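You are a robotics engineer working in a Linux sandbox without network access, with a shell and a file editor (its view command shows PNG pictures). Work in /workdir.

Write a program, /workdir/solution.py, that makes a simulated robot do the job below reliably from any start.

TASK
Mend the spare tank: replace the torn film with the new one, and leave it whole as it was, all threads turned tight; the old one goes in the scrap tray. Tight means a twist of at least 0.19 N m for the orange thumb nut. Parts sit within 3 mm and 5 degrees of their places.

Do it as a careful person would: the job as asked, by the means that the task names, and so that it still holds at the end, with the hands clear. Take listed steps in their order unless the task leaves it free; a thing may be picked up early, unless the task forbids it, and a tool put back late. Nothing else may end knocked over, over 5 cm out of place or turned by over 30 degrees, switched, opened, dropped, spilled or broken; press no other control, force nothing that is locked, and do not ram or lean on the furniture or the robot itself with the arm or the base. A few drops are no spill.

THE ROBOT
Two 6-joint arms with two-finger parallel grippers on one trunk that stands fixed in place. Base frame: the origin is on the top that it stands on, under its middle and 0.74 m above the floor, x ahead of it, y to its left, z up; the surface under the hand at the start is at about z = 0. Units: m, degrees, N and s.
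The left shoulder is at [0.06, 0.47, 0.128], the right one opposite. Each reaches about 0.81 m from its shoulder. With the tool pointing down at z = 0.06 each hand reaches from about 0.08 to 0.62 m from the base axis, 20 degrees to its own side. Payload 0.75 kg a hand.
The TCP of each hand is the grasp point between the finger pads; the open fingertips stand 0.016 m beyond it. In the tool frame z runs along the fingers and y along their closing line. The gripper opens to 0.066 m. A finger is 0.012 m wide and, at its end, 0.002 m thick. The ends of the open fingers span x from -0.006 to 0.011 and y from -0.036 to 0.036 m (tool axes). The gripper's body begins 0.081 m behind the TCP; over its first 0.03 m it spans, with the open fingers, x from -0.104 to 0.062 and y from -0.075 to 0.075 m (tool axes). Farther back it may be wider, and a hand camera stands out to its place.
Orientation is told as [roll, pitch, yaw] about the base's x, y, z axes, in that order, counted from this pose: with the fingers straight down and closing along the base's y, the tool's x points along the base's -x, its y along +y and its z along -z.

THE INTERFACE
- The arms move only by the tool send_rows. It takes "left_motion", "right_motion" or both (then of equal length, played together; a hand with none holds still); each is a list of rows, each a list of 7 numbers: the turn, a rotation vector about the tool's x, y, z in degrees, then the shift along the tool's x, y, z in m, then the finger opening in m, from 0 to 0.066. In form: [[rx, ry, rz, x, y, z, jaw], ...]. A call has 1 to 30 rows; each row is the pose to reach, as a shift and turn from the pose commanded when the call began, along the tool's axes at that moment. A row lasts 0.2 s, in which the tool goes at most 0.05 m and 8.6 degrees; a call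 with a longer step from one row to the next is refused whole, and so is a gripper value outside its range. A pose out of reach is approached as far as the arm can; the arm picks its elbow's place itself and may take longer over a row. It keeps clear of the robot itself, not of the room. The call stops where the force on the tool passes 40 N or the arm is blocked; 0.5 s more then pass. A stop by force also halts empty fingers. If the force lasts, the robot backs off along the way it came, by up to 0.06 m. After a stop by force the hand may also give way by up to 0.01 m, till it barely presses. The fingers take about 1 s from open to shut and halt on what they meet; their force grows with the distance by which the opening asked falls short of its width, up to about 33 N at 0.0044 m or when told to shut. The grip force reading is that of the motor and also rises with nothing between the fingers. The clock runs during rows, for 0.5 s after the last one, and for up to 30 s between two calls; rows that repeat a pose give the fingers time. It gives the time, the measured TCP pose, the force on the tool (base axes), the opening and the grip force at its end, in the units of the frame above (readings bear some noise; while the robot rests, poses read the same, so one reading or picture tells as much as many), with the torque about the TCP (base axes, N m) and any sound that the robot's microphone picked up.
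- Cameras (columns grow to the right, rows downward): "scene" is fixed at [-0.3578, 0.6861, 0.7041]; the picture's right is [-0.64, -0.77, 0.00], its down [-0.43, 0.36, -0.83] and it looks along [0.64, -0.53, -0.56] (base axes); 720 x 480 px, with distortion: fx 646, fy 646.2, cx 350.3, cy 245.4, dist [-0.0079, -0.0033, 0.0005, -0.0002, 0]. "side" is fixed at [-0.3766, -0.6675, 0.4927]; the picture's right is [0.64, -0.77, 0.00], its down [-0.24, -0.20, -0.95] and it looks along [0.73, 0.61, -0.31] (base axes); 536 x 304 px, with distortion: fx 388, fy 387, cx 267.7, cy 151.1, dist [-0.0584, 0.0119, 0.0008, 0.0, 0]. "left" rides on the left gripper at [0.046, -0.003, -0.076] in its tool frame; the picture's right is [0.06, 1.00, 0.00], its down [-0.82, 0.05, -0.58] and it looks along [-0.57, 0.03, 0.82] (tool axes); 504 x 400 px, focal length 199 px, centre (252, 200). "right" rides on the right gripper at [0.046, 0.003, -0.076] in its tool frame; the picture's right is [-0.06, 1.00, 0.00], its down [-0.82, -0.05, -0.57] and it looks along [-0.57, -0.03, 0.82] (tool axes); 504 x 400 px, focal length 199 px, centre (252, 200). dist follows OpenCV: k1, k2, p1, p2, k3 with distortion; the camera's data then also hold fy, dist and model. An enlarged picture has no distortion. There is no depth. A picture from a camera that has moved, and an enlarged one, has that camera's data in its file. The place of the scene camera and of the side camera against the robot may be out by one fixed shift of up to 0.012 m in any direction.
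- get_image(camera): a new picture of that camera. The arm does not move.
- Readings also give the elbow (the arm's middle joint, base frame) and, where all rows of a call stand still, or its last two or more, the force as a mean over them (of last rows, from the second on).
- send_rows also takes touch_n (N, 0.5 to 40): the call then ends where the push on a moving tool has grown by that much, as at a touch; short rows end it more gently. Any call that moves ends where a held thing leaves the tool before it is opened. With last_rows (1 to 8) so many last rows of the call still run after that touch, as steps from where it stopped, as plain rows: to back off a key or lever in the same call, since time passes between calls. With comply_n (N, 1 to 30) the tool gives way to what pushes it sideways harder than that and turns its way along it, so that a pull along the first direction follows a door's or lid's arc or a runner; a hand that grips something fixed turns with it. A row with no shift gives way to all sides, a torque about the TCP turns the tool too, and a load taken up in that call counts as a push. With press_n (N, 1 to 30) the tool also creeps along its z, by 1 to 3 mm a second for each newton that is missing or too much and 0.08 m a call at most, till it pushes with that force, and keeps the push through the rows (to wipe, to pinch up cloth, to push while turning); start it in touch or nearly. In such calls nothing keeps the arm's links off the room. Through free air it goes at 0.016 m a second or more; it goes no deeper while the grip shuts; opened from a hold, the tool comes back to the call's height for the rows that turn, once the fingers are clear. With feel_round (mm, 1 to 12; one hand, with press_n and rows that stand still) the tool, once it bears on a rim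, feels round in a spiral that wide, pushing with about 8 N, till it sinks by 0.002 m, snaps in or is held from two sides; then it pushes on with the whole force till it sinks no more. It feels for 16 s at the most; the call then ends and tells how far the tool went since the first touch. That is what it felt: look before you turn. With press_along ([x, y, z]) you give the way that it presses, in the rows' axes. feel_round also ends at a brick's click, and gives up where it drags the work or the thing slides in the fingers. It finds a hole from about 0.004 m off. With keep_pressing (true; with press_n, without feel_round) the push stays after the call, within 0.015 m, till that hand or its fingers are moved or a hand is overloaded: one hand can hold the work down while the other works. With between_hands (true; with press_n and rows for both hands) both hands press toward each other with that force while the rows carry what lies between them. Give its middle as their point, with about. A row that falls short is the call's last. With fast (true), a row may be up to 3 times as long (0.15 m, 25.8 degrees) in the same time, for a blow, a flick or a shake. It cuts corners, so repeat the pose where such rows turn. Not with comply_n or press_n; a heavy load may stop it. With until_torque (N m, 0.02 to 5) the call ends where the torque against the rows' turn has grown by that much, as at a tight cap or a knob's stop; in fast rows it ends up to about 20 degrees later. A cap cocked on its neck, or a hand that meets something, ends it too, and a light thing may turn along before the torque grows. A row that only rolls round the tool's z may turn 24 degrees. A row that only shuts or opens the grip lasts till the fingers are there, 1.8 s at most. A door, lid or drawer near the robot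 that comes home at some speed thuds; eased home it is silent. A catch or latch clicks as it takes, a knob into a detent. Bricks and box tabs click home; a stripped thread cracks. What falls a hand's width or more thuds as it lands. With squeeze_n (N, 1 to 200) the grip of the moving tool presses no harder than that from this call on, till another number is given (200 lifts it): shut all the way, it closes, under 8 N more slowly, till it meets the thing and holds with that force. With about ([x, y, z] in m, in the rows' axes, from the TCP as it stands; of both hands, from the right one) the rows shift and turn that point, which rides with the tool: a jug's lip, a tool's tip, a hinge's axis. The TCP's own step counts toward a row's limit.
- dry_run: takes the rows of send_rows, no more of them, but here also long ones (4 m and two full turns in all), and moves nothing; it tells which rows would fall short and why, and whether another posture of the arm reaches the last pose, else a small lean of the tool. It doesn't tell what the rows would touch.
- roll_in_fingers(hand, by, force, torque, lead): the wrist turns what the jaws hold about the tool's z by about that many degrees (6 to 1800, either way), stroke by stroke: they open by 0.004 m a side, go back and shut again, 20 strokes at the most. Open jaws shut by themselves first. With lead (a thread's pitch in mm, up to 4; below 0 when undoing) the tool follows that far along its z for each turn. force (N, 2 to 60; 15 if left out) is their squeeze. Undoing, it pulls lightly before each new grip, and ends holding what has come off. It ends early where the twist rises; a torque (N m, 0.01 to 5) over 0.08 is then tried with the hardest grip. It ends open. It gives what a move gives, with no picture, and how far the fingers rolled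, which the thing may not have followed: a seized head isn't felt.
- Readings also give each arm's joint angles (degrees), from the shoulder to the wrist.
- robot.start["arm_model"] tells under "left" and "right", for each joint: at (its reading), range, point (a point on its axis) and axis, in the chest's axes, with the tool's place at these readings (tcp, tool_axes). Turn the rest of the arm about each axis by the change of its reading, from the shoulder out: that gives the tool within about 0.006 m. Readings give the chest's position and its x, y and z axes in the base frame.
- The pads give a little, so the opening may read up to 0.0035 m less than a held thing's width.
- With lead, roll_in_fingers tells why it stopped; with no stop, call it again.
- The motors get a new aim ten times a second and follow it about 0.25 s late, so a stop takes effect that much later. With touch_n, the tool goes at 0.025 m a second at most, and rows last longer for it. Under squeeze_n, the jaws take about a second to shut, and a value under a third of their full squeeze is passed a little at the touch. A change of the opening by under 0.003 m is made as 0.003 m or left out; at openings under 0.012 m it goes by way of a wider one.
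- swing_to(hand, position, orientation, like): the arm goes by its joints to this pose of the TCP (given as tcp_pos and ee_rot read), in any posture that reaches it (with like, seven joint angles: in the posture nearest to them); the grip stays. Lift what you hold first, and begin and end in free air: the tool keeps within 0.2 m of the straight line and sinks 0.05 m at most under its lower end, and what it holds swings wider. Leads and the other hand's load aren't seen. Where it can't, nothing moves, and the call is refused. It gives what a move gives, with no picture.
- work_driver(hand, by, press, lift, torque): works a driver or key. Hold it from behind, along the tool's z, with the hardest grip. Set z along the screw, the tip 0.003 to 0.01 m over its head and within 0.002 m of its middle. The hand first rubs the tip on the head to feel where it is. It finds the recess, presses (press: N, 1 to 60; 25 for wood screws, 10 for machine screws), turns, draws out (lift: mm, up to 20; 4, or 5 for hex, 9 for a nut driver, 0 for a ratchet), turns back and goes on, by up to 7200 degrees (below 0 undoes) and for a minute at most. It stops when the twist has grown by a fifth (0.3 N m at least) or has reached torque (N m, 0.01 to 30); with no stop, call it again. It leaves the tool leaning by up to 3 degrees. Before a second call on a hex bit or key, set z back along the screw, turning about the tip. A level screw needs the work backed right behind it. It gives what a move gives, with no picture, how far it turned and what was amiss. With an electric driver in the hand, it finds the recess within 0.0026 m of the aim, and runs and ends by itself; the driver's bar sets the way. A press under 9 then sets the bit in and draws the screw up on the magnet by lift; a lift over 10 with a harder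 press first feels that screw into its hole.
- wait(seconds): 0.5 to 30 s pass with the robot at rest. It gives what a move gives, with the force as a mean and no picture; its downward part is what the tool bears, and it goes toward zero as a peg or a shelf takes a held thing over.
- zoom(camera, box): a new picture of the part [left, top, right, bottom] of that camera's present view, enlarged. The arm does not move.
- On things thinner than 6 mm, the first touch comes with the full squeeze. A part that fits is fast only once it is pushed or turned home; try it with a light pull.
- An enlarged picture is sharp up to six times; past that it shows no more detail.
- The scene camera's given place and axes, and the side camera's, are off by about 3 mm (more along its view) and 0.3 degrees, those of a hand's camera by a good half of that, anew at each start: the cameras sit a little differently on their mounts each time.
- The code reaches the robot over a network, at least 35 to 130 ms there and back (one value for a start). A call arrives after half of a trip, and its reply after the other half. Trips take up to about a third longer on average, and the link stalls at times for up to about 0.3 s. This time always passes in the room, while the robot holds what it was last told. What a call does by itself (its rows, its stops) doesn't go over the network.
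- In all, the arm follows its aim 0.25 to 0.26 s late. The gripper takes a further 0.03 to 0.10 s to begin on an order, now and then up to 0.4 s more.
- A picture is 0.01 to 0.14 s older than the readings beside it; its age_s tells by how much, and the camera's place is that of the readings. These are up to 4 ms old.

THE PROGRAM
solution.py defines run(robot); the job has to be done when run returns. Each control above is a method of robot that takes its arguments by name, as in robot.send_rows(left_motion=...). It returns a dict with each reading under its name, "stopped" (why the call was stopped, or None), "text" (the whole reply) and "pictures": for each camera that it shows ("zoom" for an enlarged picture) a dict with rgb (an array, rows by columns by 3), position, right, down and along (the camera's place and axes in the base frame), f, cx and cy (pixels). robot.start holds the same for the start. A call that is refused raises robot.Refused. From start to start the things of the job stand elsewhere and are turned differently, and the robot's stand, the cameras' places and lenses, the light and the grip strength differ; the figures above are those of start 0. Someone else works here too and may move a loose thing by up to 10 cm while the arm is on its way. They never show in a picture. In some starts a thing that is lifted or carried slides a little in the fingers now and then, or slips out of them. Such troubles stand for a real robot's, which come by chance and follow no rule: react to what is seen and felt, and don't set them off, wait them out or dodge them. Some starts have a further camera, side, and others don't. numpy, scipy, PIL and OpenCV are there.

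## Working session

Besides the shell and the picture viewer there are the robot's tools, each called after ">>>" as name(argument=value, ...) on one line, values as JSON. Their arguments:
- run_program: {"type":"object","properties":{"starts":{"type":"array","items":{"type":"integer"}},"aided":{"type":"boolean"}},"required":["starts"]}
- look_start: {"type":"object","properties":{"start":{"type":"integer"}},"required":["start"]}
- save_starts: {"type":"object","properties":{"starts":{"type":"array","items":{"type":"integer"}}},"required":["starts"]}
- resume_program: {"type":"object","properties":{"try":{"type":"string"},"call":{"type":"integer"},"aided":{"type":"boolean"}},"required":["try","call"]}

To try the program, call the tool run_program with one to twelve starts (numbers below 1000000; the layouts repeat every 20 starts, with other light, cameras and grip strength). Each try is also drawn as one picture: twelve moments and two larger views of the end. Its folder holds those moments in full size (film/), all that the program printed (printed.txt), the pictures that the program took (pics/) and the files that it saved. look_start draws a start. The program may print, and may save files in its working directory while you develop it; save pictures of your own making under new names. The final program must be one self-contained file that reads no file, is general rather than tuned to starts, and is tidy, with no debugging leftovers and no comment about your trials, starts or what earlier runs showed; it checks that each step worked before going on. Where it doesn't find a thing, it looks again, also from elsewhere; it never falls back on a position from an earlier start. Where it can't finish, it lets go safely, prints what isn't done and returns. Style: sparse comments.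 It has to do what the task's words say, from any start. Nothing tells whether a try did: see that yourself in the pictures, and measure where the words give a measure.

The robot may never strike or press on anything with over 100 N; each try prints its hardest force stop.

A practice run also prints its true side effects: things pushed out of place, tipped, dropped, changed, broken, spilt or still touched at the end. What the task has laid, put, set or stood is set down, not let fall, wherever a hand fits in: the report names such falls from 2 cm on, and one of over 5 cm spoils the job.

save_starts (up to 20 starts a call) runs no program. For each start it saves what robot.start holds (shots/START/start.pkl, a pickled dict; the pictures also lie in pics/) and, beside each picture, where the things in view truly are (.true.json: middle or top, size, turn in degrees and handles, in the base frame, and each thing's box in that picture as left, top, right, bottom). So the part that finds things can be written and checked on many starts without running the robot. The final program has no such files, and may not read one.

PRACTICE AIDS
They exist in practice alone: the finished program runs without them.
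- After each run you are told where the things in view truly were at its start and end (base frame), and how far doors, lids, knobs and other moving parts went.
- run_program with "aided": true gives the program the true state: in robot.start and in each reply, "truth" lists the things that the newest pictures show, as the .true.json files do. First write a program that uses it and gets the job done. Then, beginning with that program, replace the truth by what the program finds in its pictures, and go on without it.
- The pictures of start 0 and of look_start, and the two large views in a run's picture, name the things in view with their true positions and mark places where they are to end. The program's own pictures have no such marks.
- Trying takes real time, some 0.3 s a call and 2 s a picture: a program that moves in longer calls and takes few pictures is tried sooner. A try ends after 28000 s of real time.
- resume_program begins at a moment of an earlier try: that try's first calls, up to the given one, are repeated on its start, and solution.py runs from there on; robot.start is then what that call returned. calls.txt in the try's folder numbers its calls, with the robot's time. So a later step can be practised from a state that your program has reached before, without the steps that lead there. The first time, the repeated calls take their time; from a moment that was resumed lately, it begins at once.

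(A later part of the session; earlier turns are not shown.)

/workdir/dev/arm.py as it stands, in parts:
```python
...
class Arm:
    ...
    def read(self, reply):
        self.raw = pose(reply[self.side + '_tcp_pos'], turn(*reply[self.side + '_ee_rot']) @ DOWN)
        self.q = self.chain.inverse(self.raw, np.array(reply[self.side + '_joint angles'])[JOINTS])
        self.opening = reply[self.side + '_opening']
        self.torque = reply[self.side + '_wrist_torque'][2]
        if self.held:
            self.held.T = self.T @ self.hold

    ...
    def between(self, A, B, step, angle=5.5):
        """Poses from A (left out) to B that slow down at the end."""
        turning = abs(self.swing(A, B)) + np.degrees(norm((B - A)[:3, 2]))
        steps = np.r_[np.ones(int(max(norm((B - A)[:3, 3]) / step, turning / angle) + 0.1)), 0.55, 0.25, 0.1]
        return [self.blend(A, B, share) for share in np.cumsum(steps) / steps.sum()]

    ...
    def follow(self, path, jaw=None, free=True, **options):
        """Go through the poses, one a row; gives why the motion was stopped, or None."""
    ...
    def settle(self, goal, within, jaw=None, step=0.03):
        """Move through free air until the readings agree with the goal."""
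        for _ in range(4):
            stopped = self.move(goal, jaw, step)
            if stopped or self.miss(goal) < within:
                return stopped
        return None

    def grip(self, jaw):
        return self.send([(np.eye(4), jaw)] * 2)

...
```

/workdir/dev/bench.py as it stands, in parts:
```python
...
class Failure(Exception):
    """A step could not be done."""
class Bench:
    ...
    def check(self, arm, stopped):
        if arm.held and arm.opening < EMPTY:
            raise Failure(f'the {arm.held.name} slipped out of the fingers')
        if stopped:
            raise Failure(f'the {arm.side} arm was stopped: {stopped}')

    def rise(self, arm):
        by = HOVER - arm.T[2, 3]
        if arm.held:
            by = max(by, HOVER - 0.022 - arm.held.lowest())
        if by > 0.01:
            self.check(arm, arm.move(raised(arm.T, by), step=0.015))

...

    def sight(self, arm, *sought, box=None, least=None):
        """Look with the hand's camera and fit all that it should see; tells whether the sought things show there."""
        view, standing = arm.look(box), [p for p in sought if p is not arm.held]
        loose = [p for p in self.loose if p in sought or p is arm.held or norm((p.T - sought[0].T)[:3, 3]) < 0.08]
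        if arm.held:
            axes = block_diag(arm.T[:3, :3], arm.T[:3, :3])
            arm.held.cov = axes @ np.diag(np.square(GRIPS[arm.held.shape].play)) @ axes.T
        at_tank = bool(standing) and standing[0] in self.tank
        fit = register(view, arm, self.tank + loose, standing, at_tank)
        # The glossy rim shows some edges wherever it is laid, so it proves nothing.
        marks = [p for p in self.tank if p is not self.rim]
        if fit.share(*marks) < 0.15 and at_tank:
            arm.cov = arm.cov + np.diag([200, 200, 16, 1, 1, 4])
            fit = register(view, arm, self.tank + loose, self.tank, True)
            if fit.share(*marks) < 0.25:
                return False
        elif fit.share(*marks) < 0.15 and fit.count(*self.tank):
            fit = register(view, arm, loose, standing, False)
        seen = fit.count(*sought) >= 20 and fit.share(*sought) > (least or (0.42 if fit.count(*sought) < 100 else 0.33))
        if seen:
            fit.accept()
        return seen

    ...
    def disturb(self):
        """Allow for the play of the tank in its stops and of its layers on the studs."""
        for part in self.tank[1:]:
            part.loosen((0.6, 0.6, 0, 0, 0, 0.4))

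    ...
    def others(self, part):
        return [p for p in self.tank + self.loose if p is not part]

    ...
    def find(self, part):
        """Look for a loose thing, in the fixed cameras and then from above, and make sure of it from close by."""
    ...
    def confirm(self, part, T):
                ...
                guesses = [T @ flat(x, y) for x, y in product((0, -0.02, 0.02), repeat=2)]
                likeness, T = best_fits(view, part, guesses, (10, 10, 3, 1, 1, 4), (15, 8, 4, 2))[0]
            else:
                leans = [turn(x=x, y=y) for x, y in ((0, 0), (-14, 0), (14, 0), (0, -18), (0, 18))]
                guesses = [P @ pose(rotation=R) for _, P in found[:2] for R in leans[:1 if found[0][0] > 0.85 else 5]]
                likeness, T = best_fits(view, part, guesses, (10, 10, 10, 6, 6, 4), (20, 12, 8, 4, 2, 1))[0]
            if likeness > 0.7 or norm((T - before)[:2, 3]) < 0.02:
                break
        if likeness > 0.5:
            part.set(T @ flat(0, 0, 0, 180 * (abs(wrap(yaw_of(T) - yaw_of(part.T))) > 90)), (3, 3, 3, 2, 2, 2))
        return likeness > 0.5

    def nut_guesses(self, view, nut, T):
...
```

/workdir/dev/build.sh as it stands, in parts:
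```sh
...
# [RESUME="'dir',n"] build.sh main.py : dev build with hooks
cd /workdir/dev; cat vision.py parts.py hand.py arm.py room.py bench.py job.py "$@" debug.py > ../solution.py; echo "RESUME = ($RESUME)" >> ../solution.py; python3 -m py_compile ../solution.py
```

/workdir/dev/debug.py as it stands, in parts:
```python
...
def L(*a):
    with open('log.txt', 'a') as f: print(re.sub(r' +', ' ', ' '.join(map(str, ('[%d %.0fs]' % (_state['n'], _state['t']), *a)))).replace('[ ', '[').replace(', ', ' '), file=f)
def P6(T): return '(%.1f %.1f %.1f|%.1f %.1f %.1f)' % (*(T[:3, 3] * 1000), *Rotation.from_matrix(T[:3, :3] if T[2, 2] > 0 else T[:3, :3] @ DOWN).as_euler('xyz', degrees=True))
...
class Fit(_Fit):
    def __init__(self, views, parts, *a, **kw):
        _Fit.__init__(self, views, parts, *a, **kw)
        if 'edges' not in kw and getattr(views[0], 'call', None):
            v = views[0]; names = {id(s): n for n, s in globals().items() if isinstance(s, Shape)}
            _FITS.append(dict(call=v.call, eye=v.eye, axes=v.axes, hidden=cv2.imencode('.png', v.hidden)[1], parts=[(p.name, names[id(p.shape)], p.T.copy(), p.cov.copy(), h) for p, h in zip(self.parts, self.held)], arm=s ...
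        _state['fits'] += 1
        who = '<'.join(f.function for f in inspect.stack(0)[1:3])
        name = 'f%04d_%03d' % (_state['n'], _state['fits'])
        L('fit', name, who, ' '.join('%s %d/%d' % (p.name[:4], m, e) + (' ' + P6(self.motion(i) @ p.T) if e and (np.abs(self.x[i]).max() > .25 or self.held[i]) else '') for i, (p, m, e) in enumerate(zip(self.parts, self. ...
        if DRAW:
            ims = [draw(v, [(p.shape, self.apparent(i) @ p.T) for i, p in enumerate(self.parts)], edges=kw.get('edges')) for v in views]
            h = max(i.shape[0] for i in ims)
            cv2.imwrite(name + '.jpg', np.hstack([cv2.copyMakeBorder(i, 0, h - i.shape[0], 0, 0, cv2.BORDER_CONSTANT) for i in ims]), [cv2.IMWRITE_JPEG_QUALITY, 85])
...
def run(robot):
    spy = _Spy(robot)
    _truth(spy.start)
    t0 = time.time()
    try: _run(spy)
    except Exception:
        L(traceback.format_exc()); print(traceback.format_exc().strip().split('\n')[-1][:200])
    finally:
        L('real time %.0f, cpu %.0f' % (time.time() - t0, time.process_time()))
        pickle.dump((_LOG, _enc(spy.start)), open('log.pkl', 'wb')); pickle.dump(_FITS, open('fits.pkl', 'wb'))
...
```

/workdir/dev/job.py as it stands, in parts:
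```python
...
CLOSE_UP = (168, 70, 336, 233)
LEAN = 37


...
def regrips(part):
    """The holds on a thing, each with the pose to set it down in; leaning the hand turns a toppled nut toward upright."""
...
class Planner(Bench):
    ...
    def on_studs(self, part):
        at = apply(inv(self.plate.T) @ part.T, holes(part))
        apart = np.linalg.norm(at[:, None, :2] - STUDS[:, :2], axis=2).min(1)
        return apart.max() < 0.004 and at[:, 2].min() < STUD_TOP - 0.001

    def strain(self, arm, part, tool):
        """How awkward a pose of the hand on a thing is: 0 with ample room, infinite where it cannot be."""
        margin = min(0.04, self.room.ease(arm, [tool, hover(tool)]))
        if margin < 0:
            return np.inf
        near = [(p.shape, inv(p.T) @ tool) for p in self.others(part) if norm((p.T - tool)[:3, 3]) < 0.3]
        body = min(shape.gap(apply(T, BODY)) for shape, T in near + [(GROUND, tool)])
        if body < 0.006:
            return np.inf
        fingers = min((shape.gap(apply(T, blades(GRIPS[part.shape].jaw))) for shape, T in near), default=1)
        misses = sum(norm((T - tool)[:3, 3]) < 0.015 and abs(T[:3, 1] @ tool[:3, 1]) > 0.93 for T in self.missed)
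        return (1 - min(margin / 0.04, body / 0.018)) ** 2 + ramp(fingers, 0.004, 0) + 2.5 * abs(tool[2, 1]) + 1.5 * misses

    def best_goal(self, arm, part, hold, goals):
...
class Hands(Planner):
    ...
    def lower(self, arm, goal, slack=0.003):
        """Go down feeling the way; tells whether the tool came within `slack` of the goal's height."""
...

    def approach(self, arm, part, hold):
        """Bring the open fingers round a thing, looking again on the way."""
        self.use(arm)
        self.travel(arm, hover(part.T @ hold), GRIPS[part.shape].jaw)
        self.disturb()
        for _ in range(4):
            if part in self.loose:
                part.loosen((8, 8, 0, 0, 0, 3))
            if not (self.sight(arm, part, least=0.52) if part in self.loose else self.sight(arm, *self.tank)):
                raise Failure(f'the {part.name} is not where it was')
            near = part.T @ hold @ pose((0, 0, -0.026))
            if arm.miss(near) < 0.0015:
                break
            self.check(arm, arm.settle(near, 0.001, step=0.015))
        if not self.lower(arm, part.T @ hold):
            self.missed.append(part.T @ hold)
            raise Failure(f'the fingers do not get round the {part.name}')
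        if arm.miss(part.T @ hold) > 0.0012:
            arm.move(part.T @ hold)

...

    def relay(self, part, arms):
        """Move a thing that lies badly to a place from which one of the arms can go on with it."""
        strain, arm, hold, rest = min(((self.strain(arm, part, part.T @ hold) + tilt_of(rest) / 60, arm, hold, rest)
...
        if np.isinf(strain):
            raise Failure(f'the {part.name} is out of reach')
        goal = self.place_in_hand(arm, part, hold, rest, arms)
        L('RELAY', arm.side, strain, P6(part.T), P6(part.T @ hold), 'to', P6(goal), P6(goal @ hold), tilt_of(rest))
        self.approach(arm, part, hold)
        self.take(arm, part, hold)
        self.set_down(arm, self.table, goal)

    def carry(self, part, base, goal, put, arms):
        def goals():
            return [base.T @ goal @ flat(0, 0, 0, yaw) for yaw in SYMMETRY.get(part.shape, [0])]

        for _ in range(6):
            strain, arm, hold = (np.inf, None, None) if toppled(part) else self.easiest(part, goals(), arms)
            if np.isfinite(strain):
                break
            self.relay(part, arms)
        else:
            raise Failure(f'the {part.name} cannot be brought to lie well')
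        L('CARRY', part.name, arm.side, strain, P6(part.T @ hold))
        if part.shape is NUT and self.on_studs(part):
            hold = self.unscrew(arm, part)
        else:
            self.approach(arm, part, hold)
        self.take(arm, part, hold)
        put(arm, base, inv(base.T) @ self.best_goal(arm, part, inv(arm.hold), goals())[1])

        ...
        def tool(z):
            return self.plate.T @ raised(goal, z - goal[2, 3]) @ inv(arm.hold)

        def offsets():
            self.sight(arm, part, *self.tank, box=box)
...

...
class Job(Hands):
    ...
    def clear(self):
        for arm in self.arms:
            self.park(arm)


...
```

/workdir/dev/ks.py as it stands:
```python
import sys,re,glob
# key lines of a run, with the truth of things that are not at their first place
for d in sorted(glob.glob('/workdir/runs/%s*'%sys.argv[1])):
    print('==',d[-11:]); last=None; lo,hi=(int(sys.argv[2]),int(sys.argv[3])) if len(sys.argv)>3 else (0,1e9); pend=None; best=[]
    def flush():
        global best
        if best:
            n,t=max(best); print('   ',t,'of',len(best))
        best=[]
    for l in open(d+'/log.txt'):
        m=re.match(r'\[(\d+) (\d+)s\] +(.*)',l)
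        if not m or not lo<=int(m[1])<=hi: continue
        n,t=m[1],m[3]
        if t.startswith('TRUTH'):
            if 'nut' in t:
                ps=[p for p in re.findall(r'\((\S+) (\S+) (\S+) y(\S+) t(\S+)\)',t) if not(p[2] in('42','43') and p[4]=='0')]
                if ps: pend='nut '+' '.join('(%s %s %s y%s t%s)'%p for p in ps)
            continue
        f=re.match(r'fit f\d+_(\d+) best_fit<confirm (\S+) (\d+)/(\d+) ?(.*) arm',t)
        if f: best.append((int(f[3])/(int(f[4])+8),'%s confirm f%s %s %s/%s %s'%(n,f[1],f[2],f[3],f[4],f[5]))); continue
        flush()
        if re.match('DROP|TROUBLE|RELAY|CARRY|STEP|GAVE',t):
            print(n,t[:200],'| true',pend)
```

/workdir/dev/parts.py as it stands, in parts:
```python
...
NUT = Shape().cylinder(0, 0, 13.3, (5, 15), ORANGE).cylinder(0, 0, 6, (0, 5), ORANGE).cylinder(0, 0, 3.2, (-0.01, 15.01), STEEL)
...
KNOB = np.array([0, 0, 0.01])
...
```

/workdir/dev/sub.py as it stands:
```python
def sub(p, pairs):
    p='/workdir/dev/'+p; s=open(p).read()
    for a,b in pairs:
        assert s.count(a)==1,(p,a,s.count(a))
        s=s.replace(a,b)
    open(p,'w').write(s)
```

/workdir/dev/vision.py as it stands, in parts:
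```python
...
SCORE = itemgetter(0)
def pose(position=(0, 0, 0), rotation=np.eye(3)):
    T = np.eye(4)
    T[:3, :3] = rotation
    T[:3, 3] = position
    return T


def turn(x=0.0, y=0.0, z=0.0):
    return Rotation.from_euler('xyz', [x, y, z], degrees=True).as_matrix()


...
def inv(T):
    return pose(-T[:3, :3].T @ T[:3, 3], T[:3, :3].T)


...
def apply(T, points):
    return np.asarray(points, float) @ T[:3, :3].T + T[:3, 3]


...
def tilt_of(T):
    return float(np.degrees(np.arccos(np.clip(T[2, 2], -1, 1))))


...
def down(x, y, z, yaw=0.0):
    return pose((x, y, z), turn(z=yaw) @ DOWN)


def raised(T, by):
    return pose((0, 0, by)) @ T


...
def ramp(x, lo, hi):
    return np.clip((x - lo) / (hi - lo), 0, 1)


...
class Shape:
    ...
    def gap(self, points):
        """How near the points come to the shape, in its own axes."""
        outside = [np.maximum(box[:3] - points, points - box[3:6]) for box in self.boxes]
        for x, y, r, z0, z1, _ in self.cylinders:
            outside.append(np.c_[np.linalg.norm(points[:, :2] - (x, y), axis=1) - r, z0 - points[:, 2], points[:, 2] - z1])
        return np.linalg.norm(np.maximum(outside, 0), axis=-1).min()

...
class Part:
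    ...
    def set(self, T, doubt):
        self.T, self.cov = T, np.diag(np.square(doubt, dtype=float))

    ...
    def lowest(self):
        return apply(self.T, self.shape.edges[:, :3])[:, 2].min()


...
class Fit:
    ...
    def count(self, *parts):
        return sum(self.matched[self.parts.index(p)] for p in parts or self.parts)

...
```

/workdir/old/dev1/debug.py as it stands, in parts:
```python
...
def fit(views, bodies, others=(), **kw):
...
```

```bash
cd /workdir; cat > /tmp/e.py <<'EOF'
exec(open('/workdir/dev/sub.py').read())
sub('bench.py',[("def sight(self, arm, *sought, box=None, least=None):","def sight(self, arm, *sought, box=None, least=0.33):"),
("(least or (0.42 if fit.count(*sought) < 100 else 0.33))","(0.42 if fit.count(*sought) < 100 else least)"),
("        if likeness > 0.5:\n            part.set(","        if likeness > 0.46:\n            part.set("),("        return likeness > 0.5\n","        return likeness > 0.46\n")])
sub('job.py',[("LEAN = 37\n","LEAN, CRAMPED = 37, 3.0\n"),
("""        return (1 - min(margin / 0.04, body / 0.018)) ** 2 + ramp(fingers, 0.004, 0) + 2.5 * abs(tool[2, 1]) + 1.5 * misses
""","""        return ((1 - min(margin / 0.04, body / 0.018)) ** 2 + ramp(fingers, 0.004, 0) + 2.5 * abs(tool[2, 1])
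                + CRAMPED * (misses + (fingers < 0.0005)))
"""),
('''    def approach(self, arm, part, hold):
        """Bring the open fingers round a thing, looking again on the way."""
''','''    def close_in(self, arm, part, hold):
        """Bring the open fingers to just above a hold on a thing, looking again on the way."""
'''),
("""            self.check(arm, arm.settle(near, 0.001, step=0.015))
        if not self.lower""","""            self.check(arm, arm.settle(near, 0.001, step=0.015))

    def approach(self, arm, part, hold):
        self.close_in(arm, part, hold)
        if not self.lower"""),
('''    def relay(self, part, arms):
        """Move a thing that lies badly to a place from which one of the arms can go on with it."""
        strain, arm, hold, rest = min(((self.strain(arm, part, part.T @ hold) + tilt_of(rest) / 60, arm, hold, rest)
                                       for arm in self.arms for hold, rest in regrips(part)), key=SCORE)
        if np.isinf(strain):
''','''    def drag(self, nut):
        """Draw a nut out of a tight spot with the shut fingertips on its top."""
        points = apply(nut.T, NUT.edges[:, :3])
        upper = points[points[:, 2] > nut.lowest() + 0.003]

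        def room(shift):
            return sum(min(0.012, *(p.shape.gap(apply(inv(p.T), upper + shift * share)) for p in self.others(nut)))
                       for share in (0.2, 0.5, 1.0))

        shift = pose(max((turn(z=angle) @ (0.03, 0, 0) for angle in range(0, 360, 20)), key=room))
        tops = [down(*apply(nut.T, KNOB)[:2], points[:, 2].max() + 0.016, yaw) for yaw in range(0, 360, 30)]
        strain, arm, top = min(((self.strain(arm, nut, top) + self.strain(arm, nut, shift @ top), arm, top)
                                for arm, top in product(self.arms, tops)), key=SCORE)
        if np.isinf(strain):
            raise Failure('a nut is out of reach')
        hold = inv(nut.T) @ top
        L('DRAG', arm.side, strain, P6(top), P6(shift))
        self.close_in(arm, nut, hold)
        arm.grip(0.0)
        self.lower(arm, raised(nut.T @ hold, -0.007))
        pressed = raised(arm.T, -0.002)
        arm.follow([pressed] + arm.between(pressed, shift @ pressed, 0.004), free=False)
        self.rise(arm)
        self.find(nut)

    def relay(self, part, arms):
        """Move a thing that lies badly to a place from which one of the arms can go on with it."""
        ways = [(self.strain(arm, part, part.T @ hold), arm, hold, rest) for arm in self.arms for hold, rest in regrips(part)]
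        strain, arm, hold, rest = min(ways, key=lambda way: way[0] + tilt_of(way[3]) / 75)
        if part.shape is NUT and strain >= CRAMPED:
            return self.drag(part)
        if np.isinf(strain):
'''),
("""            if np.isfinite(strain):
                break
""","""            if strain < (CRAMPED if part.shape is NUT and not self.on_studs(part) else np.inf):
                break
"""),
("""            self.disturb()
            self.sight(arm, part, *self.tank)
            offsets()
""","""            self.disturb()
            if not self.sight(arm, part, *self.tank):
                self.ready.clear()
                raise Failure(f'the {part.name} and the studs are not seen together')
            offsets()
"""),
])
EOF
python3 /tmp/e.py; sed -i "s/'DROP|TROUBLE|/'DROP|DRAG|TROUBLE|/; s/best_fit<confirm/best_fits?<(?:confirm|nut_pose)/" dev/ks.py
sed -i 's/^    t0 = time.time()/    t0 = time.time(); __import__("warnings").simplefilter("ignore")/' dev/debug.py
sed -i 's/        if DRAW:/        if DRAW and not (who.endswith("nut_pose") and len(a[0]) == 3):/' dev/debug.py
dev/build.sh exp10.py && echo ok
```

```text
ok
```

```bash
cd /workdir; ls; ls dev; wc -l dev/*.py solution.py; cat dev/build.sh
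```

```text
__pycache__
dev
old
pics
runs
shots
solution.py
start0
tab.py
arm.py
bench.py
build.sh
debug.py
ev.py
exp10.py
exp6.py
exp7.py
exp8.py
exp9.py
fm.py
hand.py
job.py
ks.py
lg.sh
mont.py
parts.py
refit.py
replay.py
room.py
sub.py
t1.py
t10.py
t11.py
t12.py
t13.py
t14.py
t15.py
t16.py
t17.py
t18.py
t19.py
t2.py
t3.py
t4.py
t5.py
t6.py
t9.py
tools.py
vision.py
   241 dev/arm.py
   310 dev/bench.py
   101 dev/debug.py
    23 dev/ev.py
    33 dev/exp10.py
    13 dev/exp6.py
    14 dev/exp7.py
    47 dev/exp8.py
     9 dev/exp9.py
    10 dev/fm.py
    35 dev/hand.py
   486 dev/job.py
    23 dev/ks.py
    14 dev/mont.py
    55 dev/parts.py
    41 dev/refit.py
    19 dev/replay.py
    98 dev/room.py
     6 dev/sub.py
    33 dev/t1.py
     9 dev/t10.py
    11 dev/t11.py
    38 dev/t12.py
     9 dev/t13.py
    25 dev/t14.py
    15 dev/t15.py
    16 dev/t16.py
    15 dev/t17.py
    19 dev/t18.py
    21 dev/t19.py
    27 dev/t2.py
    12 dev/t3.py
    27 dev/t4.py
     8 dev/t5.py
    19 dev/t6.py
    25 dev/t9.py
    53 dev/tools.py
   469 dev/vision.py
  1829 solution.py
  4258 total
#!/bin/bash
# [RESUME="'dir',n"] build.sh main.py : dev build with hooks
cd /workdir/dev; cat vision.py parts.py hand.py arm.py room.py bench.py job.py "$@" debug.py > ../solution.py; echo "RESUME = ($RESUME)" >> ../solution.py; python3 -m py_compile ../solution.py
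```

```bash
cd /workdir; cat dev/job.py
```

```text
# ---------------------------------------------------------------- handling

STUD_TOP, NUT_FREE, NUT_HOME = 0.048, 0.0407, 0.035
CLOSE_UP = (168, 70, 336, 233)
LEAN, CRAMPED = 37, 3.0


def holes(part):
    return np.zeros((1, 3)) if part.shape is NUT else STUDS


def toppled(part):
    return part.shape is NUT and tilt_of(part.T) > 15


def regrips(part):
    """The holds on a thing, each with the pose to set it down in; leaning the hand turns a toppled nut toward upright."""
    if not toppled(part):
        return [(hold, np.eye(4)) for hold in GRIPS[part.shape].holds]
    tilt, found = tilt_of(part.T), []
    headings = np.degrees(np.arctan2(part.T[1, 2], part.T[0, 2])) + np.arange(0, 360, 30 if tilt > 165 else 360)
    for heading, lean, yaw in product(headings, (LEAN, LEAN / 2, 0), (0, 180)):
        frame = flat(*apply(part.T, KNOB), heading)
        tool = frame @ pose(rotation=turn(y=lean)) @ down(0, 0, 0.011, yaw)
        tool = raised(tool, max(0.0, part.lowest() + 0.002 - apply(tool, blades(0.04))[:, 2].min()))
        by = min(tilt, lean + LEAN) * (tilt - lean - LEAN < 108)
        rest = Part(part.name, NUT, pose(rotation=turn(y=-by)) @ inv(frame) @ part.T)
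        found.append((inv(part.T) @ tool, raised(rest.T, -rest.lowest())))
    return found


class Planner(Bench):
    """Chooses arms, holds and places."""

    def __init__(self, robot):
        super().__init__(robot)
        self.missed, self.blocked, self.reserved = [], [], []

    def on_studs(self, part):
        at = apply(inv(self.plate.T) @ part.T, holes(part))
        apart = np.linalg.norm(at[:, None, :2] - STUDS[:, :2], axis=2).min(1)
        return apart.max() < 0.004 and at[:, 2].min() < STUD_TOP - 0.001

    def strain(self, arm, part, tool):
        """How awkward a pose of the hand on a thing is: 0 with ample room, infinite where it cannot be."""
        margin = min(0.04, self.room.ease(arm, [tool, hover(tool)]))
        if margin < 0:
            return np.inf
        near = [(p.shape, inv(p.T) @ tool) for p in self.others(part) if norm((p.T - tool)[:3, 3]) < 0.3]
        body = min(shape.gap(apply(T, BODY)) for shape, T in near + [(GROUND, tool)])
        if body < 0.006:
            return np.inf
        fingers = min((shape.gap(apply(T, blades(GRIPS[part.shape].jaw))) for shape, T in near), default=1)
        misses = sum(norm((T - tool)[:3, 3]) < 0.015 and abs(T[:3, 1] @ tool[:3, 1]) > 0.93 for T in self.missed)
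        return ((1 - min(margin / 0.04, body / 0.018)) ** 2 + ramp(fingers, 0.004, 0) + 2.5 * abs(tool[2, 1])
                + CRAMPED * (misses + (fingers < 0.0005)))

    def best_goal(self, arm, part, hold, goals):
        def cost(tool):
            return self.strain(arm, part, tool) - 0.5 * arm.spare(tool) + abs(arm.swing(part.T @ hold, tool)) / 4000

        return min(((cost(goal @ hold), goal) for goal in goals), key=SCORE)

    def easiest(self, part, goals, arms):
        """The easiest way to take a thing to one of the goals: its strain, the arm and the hold."""
        return min(((self.strain(arm, part, part.T @ hold) + self.best_goal(arm, part, hold, goals)[0], arm, hold)
                    for arm, hold in product(arms, GRIPS[part.shape].holds)), key=SCORE)

    def places(self, part):
        """Free places near the tank, the nearest to the thing first; it looks round for more as long as it is asked."""
        taken = [(p.shape, p.T) for p in self.others(part)] + [(KEEP_CLEAR, self.stops.T)] + self.blocked + self.reserved
        for view in chain([None], self.lookouts(part.T)):
            if view:
                self.room.add_table(view)
            for margin in (0.035, 0.022):
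                # The gasket, which is wider, is laid on the rim.
                points = self.room.places(GASKET if part.shape is RIM else part.shape, taken, margin)
                points = points[np.linalg.norm(points - self.stops.T[:3, 3], axis=1) < 0.42]
                for point in points[np.argsort(np.linalg.norm(points - part.T[:3, 3], axis=1))][::3]:
                    yield pose(point, self.stops.T[:3, :3])

    def handy(self, part, T, arms):
        """Whether one of the arms could well fetch the thing from a pose."""
        ways = regrips(Part(part.name, part.shape, T))
        least = min(tilt_of(rest) for _, rest in ways)
        return any(self.strain(arm, part, T @ hold) < (0.2 if least else 0.01)
                   for arm in arms for hold, rest in ways if tilt_of(rest) < least + 5)

    def place_for(self, part, arms):
        for place in self.places(part):
            if self.handy(part, place, arms):
                return place
        raise Failure(f'there is no room for the {part.name}')

    def place_in_hand(self, arm, part, hold, rest, arms):
        """A free place where the arm can set the thing down with this hold, and one of the arms can fetch it."""
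        for place in self.places(part):
            goals = [place @ flat(0, 0, 0, yaw) @ rest for yaw in range(0, 360, 45 if part.shape is NUT else 180)]
            goals = [T for T in goals if self.strain(arm, part, T @ hold) < 0.2 and self.handy(part, T, arms)]
            if goals:
                return self.best_goal(arm, part, hold, goals)[1]
        raise Failure(f'there is no room for the {part.name}')


class Hands(Planner):
    """Takes, carries and places things."""

    def lower(self, arm, goal, slack=0.003):
        """Go down feeling the way; tells whether the tool came within `slack` of the goal's height."""
        for _ in range(3):
            height = arm.T[2, 3]
            stopped = arm.move(goal, step=0.004, touch_n=5)
            self.check(arm, None)
            if arm.T[2, 3] - goal[2, 3] < (0.003 if stopped else 0.001) or height - arm.T[2, 3] < 0.0007:
                break
        return arm.T[2, 3] - goal[2, 3] < slack

    def close_in(self, arm, part, hold):
        """Bring the open fingers to just above a hold on a thing, looking again on the way."""
        self.use(arm)
        self.travel(arm, hover(part.T @ hold), GRIPS[part.shape].jaw)
        self.disturb()
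        for _ in range(4):
            if part in self.loose:
                part.loosen((8, 8, 0, 0, 0, 3))
            if not (self.sight(arm, part, least=0.52) if part in self.loose else self.sight(arm, *self.tank)):
                raise Failure(f'the {part.name} is not where it was')
            near = part.T @ hold @ pose((0, 0, -0.026))
            if arm.miss(near) < 0.0015:
                break
            self.check(arm, arm.settle(near, 0.001, step=0.015))

    def approach(self, arm, part, hold):
        self.close_in(arm, part, hold)
        if not self.lower(arm, part.T @ hold):
            self.missed.append(part.T @ hold)
            raise Failure(f'the fingers do not get round the {part.name}')
        if arm.miss(part.T @ hold) > 0.0012:
            arm.move(part.T @ hold)

    def slide(self, arm, height):
        """Move the held part along the studs to a height; the thick rim jams unless it is levelled on the way."""
        part = arm.held
        stride = 0.008 if part is self.rim else 0.06
        at = inv(self.plate.T) @ part.T
        line = flat(*at[:2, 3], 0, yaw_of(at)) if part.shape is NUT else flat(0, 0, 0, 180 * round(yaw_of(at) / 180))
        for _ in range(12):
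            z = np.clip(height, part.T[2, 3] - stride, part.T[2, 3] + stride)
            arm.move(self.plate.T @ raised(line, z) @ inv(arm.hold), step=0.003, touch_n=8)
            self.check(arm, None)
            self.disturb()
            self.sight(arm, part, *self.tank)
            if abs(part.T[2, 3] - height) < 0.003:
                return
        raise Failure(f'the {part.name} sticks on the studs')

    def detach(self, part):
        if part in self.tank:
            self.tank.remove(part)
            self.loose.append(part)

    def take(self, arm, part, hold):
        arm.grip(0.0)
        if abs(arm.opening - GRIPS[part.shape].width) > 0.003:
            self.missed.append(arm.T)
            raise Failure(f'the fingers missed the {part.name}')
        # The shut fingers square and centre what they hold.
        error = inv(arm.T) @ part.T @ hold
        arm.held, arm.hold = part, pose(error[:3, 3] * (1, 0, 1), rotmat(rotvec(error[:3, :3]) * (1, 1, 0))) @ inv(hold)
        self.detach(part)
        if self.on_studs(part):
            self.slide(arm, STUD_TOP + 0.009)
        else:
            self.check(arm, arm.move(raised(arm.T, 0.02), step=0.004))
            self.sight(arm, part)

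    def release(self, arm):
        part, arm.held = arm.held, None
        arm.grip(GRIPS[part.shape].jaw)
        self.check(arm, arm.move(raised(arm.T, 0.035), step=0.012))

    def set_down(self, arm, base, goal):
        part = arm.held
        if base is not self.table:
            self.travel(arm, raised(hover(base.T @ goal @ inv(arm.hold)), 0.02) @ flat(0.05, 0))
            base.loosen((8, 8, 0, 0, 0, 3))
            if not self.sight(arm, base, least=0.42):
                self.find(base)
            goal = flat(*base.T[:2, 3], 0, yaw_of(base.T)) @ goal
        self.travel(arm, hover(goal @ inv(arm.hold)))
        self.sight(arm, part)
        tool = goal @ inv(arm.hold)
        # The readings of a leaning hand are less sure.
        doubt = 0.015 * norm(tool[:2, 2])
        self.check(arm, arm.settle(raised(tool, 0.012 + doubt), 0.002, step=0.015))
        if not self.lower(arm, raised(tool, -0.003 - doubt), 0.008 + 2 * doubt):
            raise Failure(f'something is in the way of the {part.name}')
        self.release(arm)
        part.set(goal, LYING)
        if tilt_of(tool @ pose(rotation=DOWN)) > 15 or toppled(part):
            self.find(part)
        elif not self.sight(arm, part):
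            raise Failure(f'the {part.name} is not where it was set down')

    def drag(self, nut):
        """Draw a nut out of a tight spot with the shut fingertips on its top."""
        points = apply(nut.T, NUT.edges[:, :3])
        upper = points[points[:, 2] > nut.lowest() + 0.003]

        def room(shift):
            return sum(min(0.012, *(p.shape.gap(apply(inv(p.T), upper + shift * share)) for p in self.others(nut)))
                       for share in (0.2, 0.5, 1.0))

        shift = pose(max((turn(z=angle) @ (0.03, 0, 0) for angle in range(0, 360, 20)), key=room))
        tops = [down(*apply(nut.T, KNOB)[:2], points[:, 2].max() + 0.016, yaw) for yaw in range(0, 360, 30)]
        strain, arm, top = min(((self.strain(arm, nut, top) + self.strain(arm, nut, shift @ top), arm, top)
                                for arm, top in product(self.arms, tops)), key=SCORE)
        if np.isinf(strain):
            raise Failure('a nut is out of reach')
        hold = inv(nut.T) @ top
        L('DRAG', arm.side, strain, P6(top), P6(shift))
        self.close_in(arm, nut, hold)
        arm.grip(0.0)
        self.lower(arm, raised(nut.T @ hold, -0.007))
        pressed = raised(arm.T, -0.002)
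        arm.follow([pressed] + arm.between(pressed, shift @ pressed, 0.004), free=False)
        self.rise(arm)
        self.find(nut)

    def relay(self, part, arms):
        """Move a thing that lies badly to a place from which one of the arms can go on with it."""
        ways = [(self.strain(arm, part, part.T @ hold), arm, hold, rest) for arm in self.arms for hold, rest in regrips(part)]
        strain, arm, hold, rest = min(ways, key=lambda way: way[0] + tilt_of(way[3]) / 75)
        if part.shape is NUT and strain >= CRAMPED:
            return self.drag(part)
        if np.isinf(strain):
            raise Failure(f'the {part.name} is out of reach')
        goal = self.place_in_hand(arm, part, hold, rest, arms)
        L('RELAY', arm.side, strain, P6(part.T), P6(part.T @ hold), 'to', P6(goal), P6(goal @ hold), tilt_of(rest))
        self.approach(arm, part, hold)
        self.take(arm, part, hold)
        self.set_down(arm, self.table, goal)

    def carry(self, part, base, goal, put, arms):
        def goals():
            return [base.T @ goal @ flat(0, 0, 0, yaw) for yaw in SYMMETRY.get(part.shape, [0])]

        for _ in range(6):
            strain, arm, hold = (np.inf, None, None) if toppled(part) else self.easiest(part, goals(), arms)
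            if strain < (CRAMPED if part.shape is NUT and not self.on_studs(part) else np.inf):
                break
            self.relay(part, arms)
        else:
            raise Failure(f'the {part.name} cannot be brought to lie well')
        L('CARRY', part.name, arm.side, strain, P6(part.T @ hold))
        if part.shape is NUT and self.on_studs(part):
            hold = self.unscrew(arm, part)
        else:
            self.approach(arm, part, hold)
        self.take(arm, part, hold)
        put(arm, base, inv(base.T) @ self.best_goal(arm, part, inv(arm.hold), goals())[1])

    def bring(self, part, base, goal, put, arms=None):
        """Take a thing to a pose on a base, or with no pose to a free place, and fetch it again if it gets away."""
        arms = arms or self.arms
        for _ in range(8):
            place = self.place_for(part, arms[:1]) if goal is None else goal
            try:
                return self.carry(part, base, place, put, arms)
            except Failure as trouble:
                print(f'Trying again: {trouble}.')
                L('TROUBLE', trouble)
            if goal is None and any(arm.held and arm.opening > EMPTY for arm in self.arms):
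                self.blocked.append((part.shape, place))
            for arm in self.arms:
                self.let_go(arm)
            self.recover(part)
        raise Failure(f'the {part.name} keeps getting away')

    def let_go(self, arm):
        """Empty the hand: what it still holds goes to a free place, or else straight down until it rests."""
        part = arm.held
        if part and arm.opening > EMPTY and not self.on_studs(part):
            rest = pose(rotation=part.T[:3, :3]) if toppled(part) else np.eye(4)
            rest = raised(rest, -Part(part.name, part.shape, rest).lowest())
            with suppress(Failure):
                self.set_down(arm, self.table, self.place_in_hand(arm, part, inv(arm.hold), rest, [arm]))
        still_held, arm.held = arm.held and arm.opening > EMPTY, None
        if still_held:
            self.lower(arm, raised(arm.T, -part.lowest() - 0.003))
        if arm.jaw < 0.02:
            arm.grip(max(0.028, arm.opening + 0.012))
        self.rise(arm)

    def recover(self, part):
        if part in self.tank:
            arm = self.nearest(part.T)
            self.ready.clear()
            self.use(arm)
            if self.sight(arm, part):
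                return
            self.detach(part)
        self.find(part)

    def slip_on(self, arm, plate, goal):
        """Bring the held part's holes over their studs and let it down to the goal, a pose on the plate."""
        part = arm.held
        within, box = (0.0004, CLOSE_UP) if part.shape is NUT else (0.0007, None)

        def tool(z):
            return self.plate.T @ raised(goal, z - goal[2, 3]) @ inv(arm.hold)

        def offsets():
            self.sight(arm, part, *self.tank, box=box)
            L('OFFSET', (apply(part.T, holes(part)) - apply(self.plate.T @ goal, holes(part))).ravel().round(4) * 1000)
            return apply(part.T, holes(part)) - apply(self.plate.T @ goal, holes(part))

        def is_on():
            self.lower(arm, tool(NUT_FREE - 0.001))
            return offsets()[:, 2].max() + goal[2, 3] < STUD_TOP - 0.004

        for radius in (0.0008, 0.0012, 0.0018, 0.0025):
            self.travel(arm, tool(STUD_TOP + 0.02) @ flat(-0.03, 0))
            self.check(arm, arm.settle(tool(STUD_TOP + 0.012) @ flat(-0.025, 0), 0.002))
            self.disturb()
            if not self.sight(arm, part, *self.tank):
                self.ready.clear()
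                raise Failure(f'the {part.name} and the studs are not seen together')
            offsets()
            for _ in range(5):
                self.check(arm, arm.settle(tool(STUD_TOP + 0.005), 0.0004, step=0.012))
                if np.abs(offsets()[:, :2]).max() < within:
                    break
            if is_on():
                break
            angles = np.linspace(0, 4 * np.pi, 24)
            radii = radius * np.sin(angles / 4) ** 2
            pressed = tool(STUD_TOP - 0.004)
            arm.follow([flat(r * np.cos(a), r * np.sin(a)) @ pressed for r, a in zip(radii, angles)], free=False)
            if is_on():
                break
        else:
            raise Failure(f'the {part.name} does not go over the studs')
        if part.shape is not NUT:
            self.slide(arm, goal[2, 3] + 0.001)
            self.lower(arm, tool(goal[2, 3] - 0.001))
        self.release(arm)
        part.set(self.plate.T @ goal, (0.7, 0.7, 2, 1, 1, 0.4))
        seen = self.sight(arm, part, *self.tank)
        heights = apply(part.T, holes(part))[:, 2] - goal[2, 3]
        L('SEATED', seen, heights * 1000)
        if not seen or np.abs(heights).max() > 0.003:
            raise Failure(f'the {part.name} is not seated')
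        self.loose.remove(part)
        self.tank.append(part)
        part.set(flat(*part.T[:2, 3], goal[2, 3], yaw_of(part.T)), SEATED)

    def strokes(self, arm, nut):
        """The lowest yaw and the width of the widest clear turn of the hand on a nut."""
        yaws = arm.heading(nut.T) + np.arange(-160, 161, 5)
        gaps = self.room.clearance([down(*nut.T[:2, 3], 0.054, yaw) for yaw in yaws])
        for least in (0.012, 0.008, 0.005, 0.002):
            clear = np.flatnonzero(gaps > least)
            run = max(np.split(clear, np.flatnonzero(np.diff(clear) > 1) + 1), key=len)
            width = min(240, 5 * (len(run) - 1))
            if width >= 80:
                return yaws[run].mean() - width / 2, width
        raise Failure('there is no room to turn a nut')

    def gauge(self, arm, nut):
        """The height of a nut on its stud."""
        nut.loosen((0.3, 0.3, 2, 0, 0, 0))
        if not self.sight(arm, nut, box=CLOSE_UP):
            raise Failure('the nut is not on its stud')
        L('NUT height', nut.T[2, 3])
        return nut.T[2, 3]

    def unscrew(self, arm, nut):
        """Turn a nut until its thread is free; gives the hold in which the open fingers then stand round it."""
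        low, width = self.strokes(arm, nut)
        nut.T = flat(*nut.T[:3, 3])
        hold = down(0, 0, 0.019, low)
        self.approach(arm, nut, hold)
        height = 0.0
        for _ in range(5):
            turns = 1000 * (NUT_FREE - nut.T[2, 3]) + 1.0
            for _ in range(int(np.ceil(turns * 360 / (width - 12)))):
                self.check(arm, arm.spin(nut.T @ hold, [(width, 0.0), (-width, 0.034)]))
                nut.T[2, 3] = min(NUT_FREE, nut.T[2, 3] + (width - 12) / 360e3)
            before, height = height, self.gauge(arm, nut)
            if height > NUT_FREE - (0.002 if height - before < 0.0004 else 0.0005):
                return hold
        raise Failure('a nut does not come loose')

    def tighten(self, arm, start):
        """Turn a snug nut on in small steps; tells whether it bore a twist well above what counts as tight."""
        self.check(arm, arm.spin(start, [(-2, 0.0)]))
        twists = []
        for _ in range(17):
            self.check(arm, arm.send([(flat(0, 0, 0, 4), 0.0)] * 2))
            twists.append(arm.torque)
            if len(twists) > 1 and np.mean(twists[-2:]) > 0.34:
                break
        L('TWISTS', twists)
        arm.grip(0.034)
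        return np.convolve(twists, (0.5, 0.5)).max() > 0.3

    def screw_on(self, arm, plate, goal):
        nut = arm.held
        self.slip_on(arm, plate, goal)
        low, width = self.strokes(arm, nut)
        nut.T = flat(*nut.T[:3, 3])
        hold = down(0, 0, 0.019, low + width)

        def go_back():
            by = -arm.swing(nut.T @ hold, arm.T)
            self.check(arm, arm.spin(nut.T @ flat(0, 0, 0, -by) @ hold, [(by, 0.034)]))
            return by

        self.approach(arm, nut, hold)
        for stroke in range(int(14 * 360 / width)):
            pace = 9 if nut.T[2, 3] < NUT_HOME + 0.0004 + width / 360e3 else 23.5
            snug = arm.spin(nut.T @ hold, [(-width, 0.0)], pace, until_torque=0.13)
            nut.T[2, 3] = max(NUT_HOME, nut.T[2, 3] - max(0, go_back() - 12) / 360e3)
            if snug or stroke % 4 == 3:
                self.gauge(arm, nut)
            if snug and nut.T[2, 3] < NUT_HOME + 0.0015:
                if self.tighten(arm, nut.T @ hold):
                    return self.rise(arm)
                go_back()
        raise Failure('a nut does not get tight')


# ---------------------------------------------------------------- the job


class Job(Hands):
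    def steps(self):
        return [('finding the parts', self.prepare),
                ('taking the nuts off', self.nuts_off),
                ('taking the rim off', lambda: self.bring(self.rim, self.table, None, self.set_down)),
                ('taking the gasket off', lambda: self.bring(self.gasket, self.rim, flat(0, 0, 0.02), self.set_down)),
                ('scrapping the torn film', lambda: self.bring(self.old, self.tray, flat(0, 0, 0.004), self.set_down)),
                ('laying the new film', lambda: self.bring(self.new, self.plate, flat(0, 0, 0.008), self.slip_on)),
                ('putting the gasket back', lambda: self.bring(self.gasket, self.plate, flat(0, 0, 0.012), self.slip_on)),
                ('putting the rim back', lambda: self.bring(self.rim, self.plate, flat(0, 0, 0.015), self.slip_on)),
                ('tightening the nuts', self.nuts_on),
                ('clearing the hands', self.clear)]

    def prepare(self):
        self.survey()
        self.find(self.tray)
        self.find(self.new)

    def nuts_off(self):
        self.reserved.append((GASKET, self.place_for(self.rim, self.arms[:1])))
        for nut in sorted(self.nuts, key=lambda nut: self.nearest(nut.T).sign):
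            self.bring(nut, self.table, None, self.set_down, [self.nearest(nut.T)])
        self.reserved.clear()

    def nuts_on(self):
        for nut, (x, y, _) in sorted(zip(self.nuts, STUDS), key=lambda pair: -pair[1][1]):
            self.bring(nut, self.plate, flat(x, y, NUT_FREE), self.screw_on, [self.nearest(self.plate.T @ flat(x, y))])

    def clear(self):
        for arm in self.arms:
            self.park(arm)


def run(robot):
    job = Job(robot)
    steps = job.steps()
    for done, (name, step) in enumerate(steps):
        L('STEP', name)
        try:
            step()
        except (Failure, robot.Refused) as trouble:
            L('GAVE UP', traceback.format_exc())
            for action, arm in product((job.let_go, job.park), job.arms):
                with suppress(Failure, robot.Refused):
                    action(arm)
            print(f'Stopped: {trouble}. Not done: {", ".join(name for name, _ in steps[done:])}.')
            return
    print('The tank is mended and the torn film lies in the scrap tray.')
```

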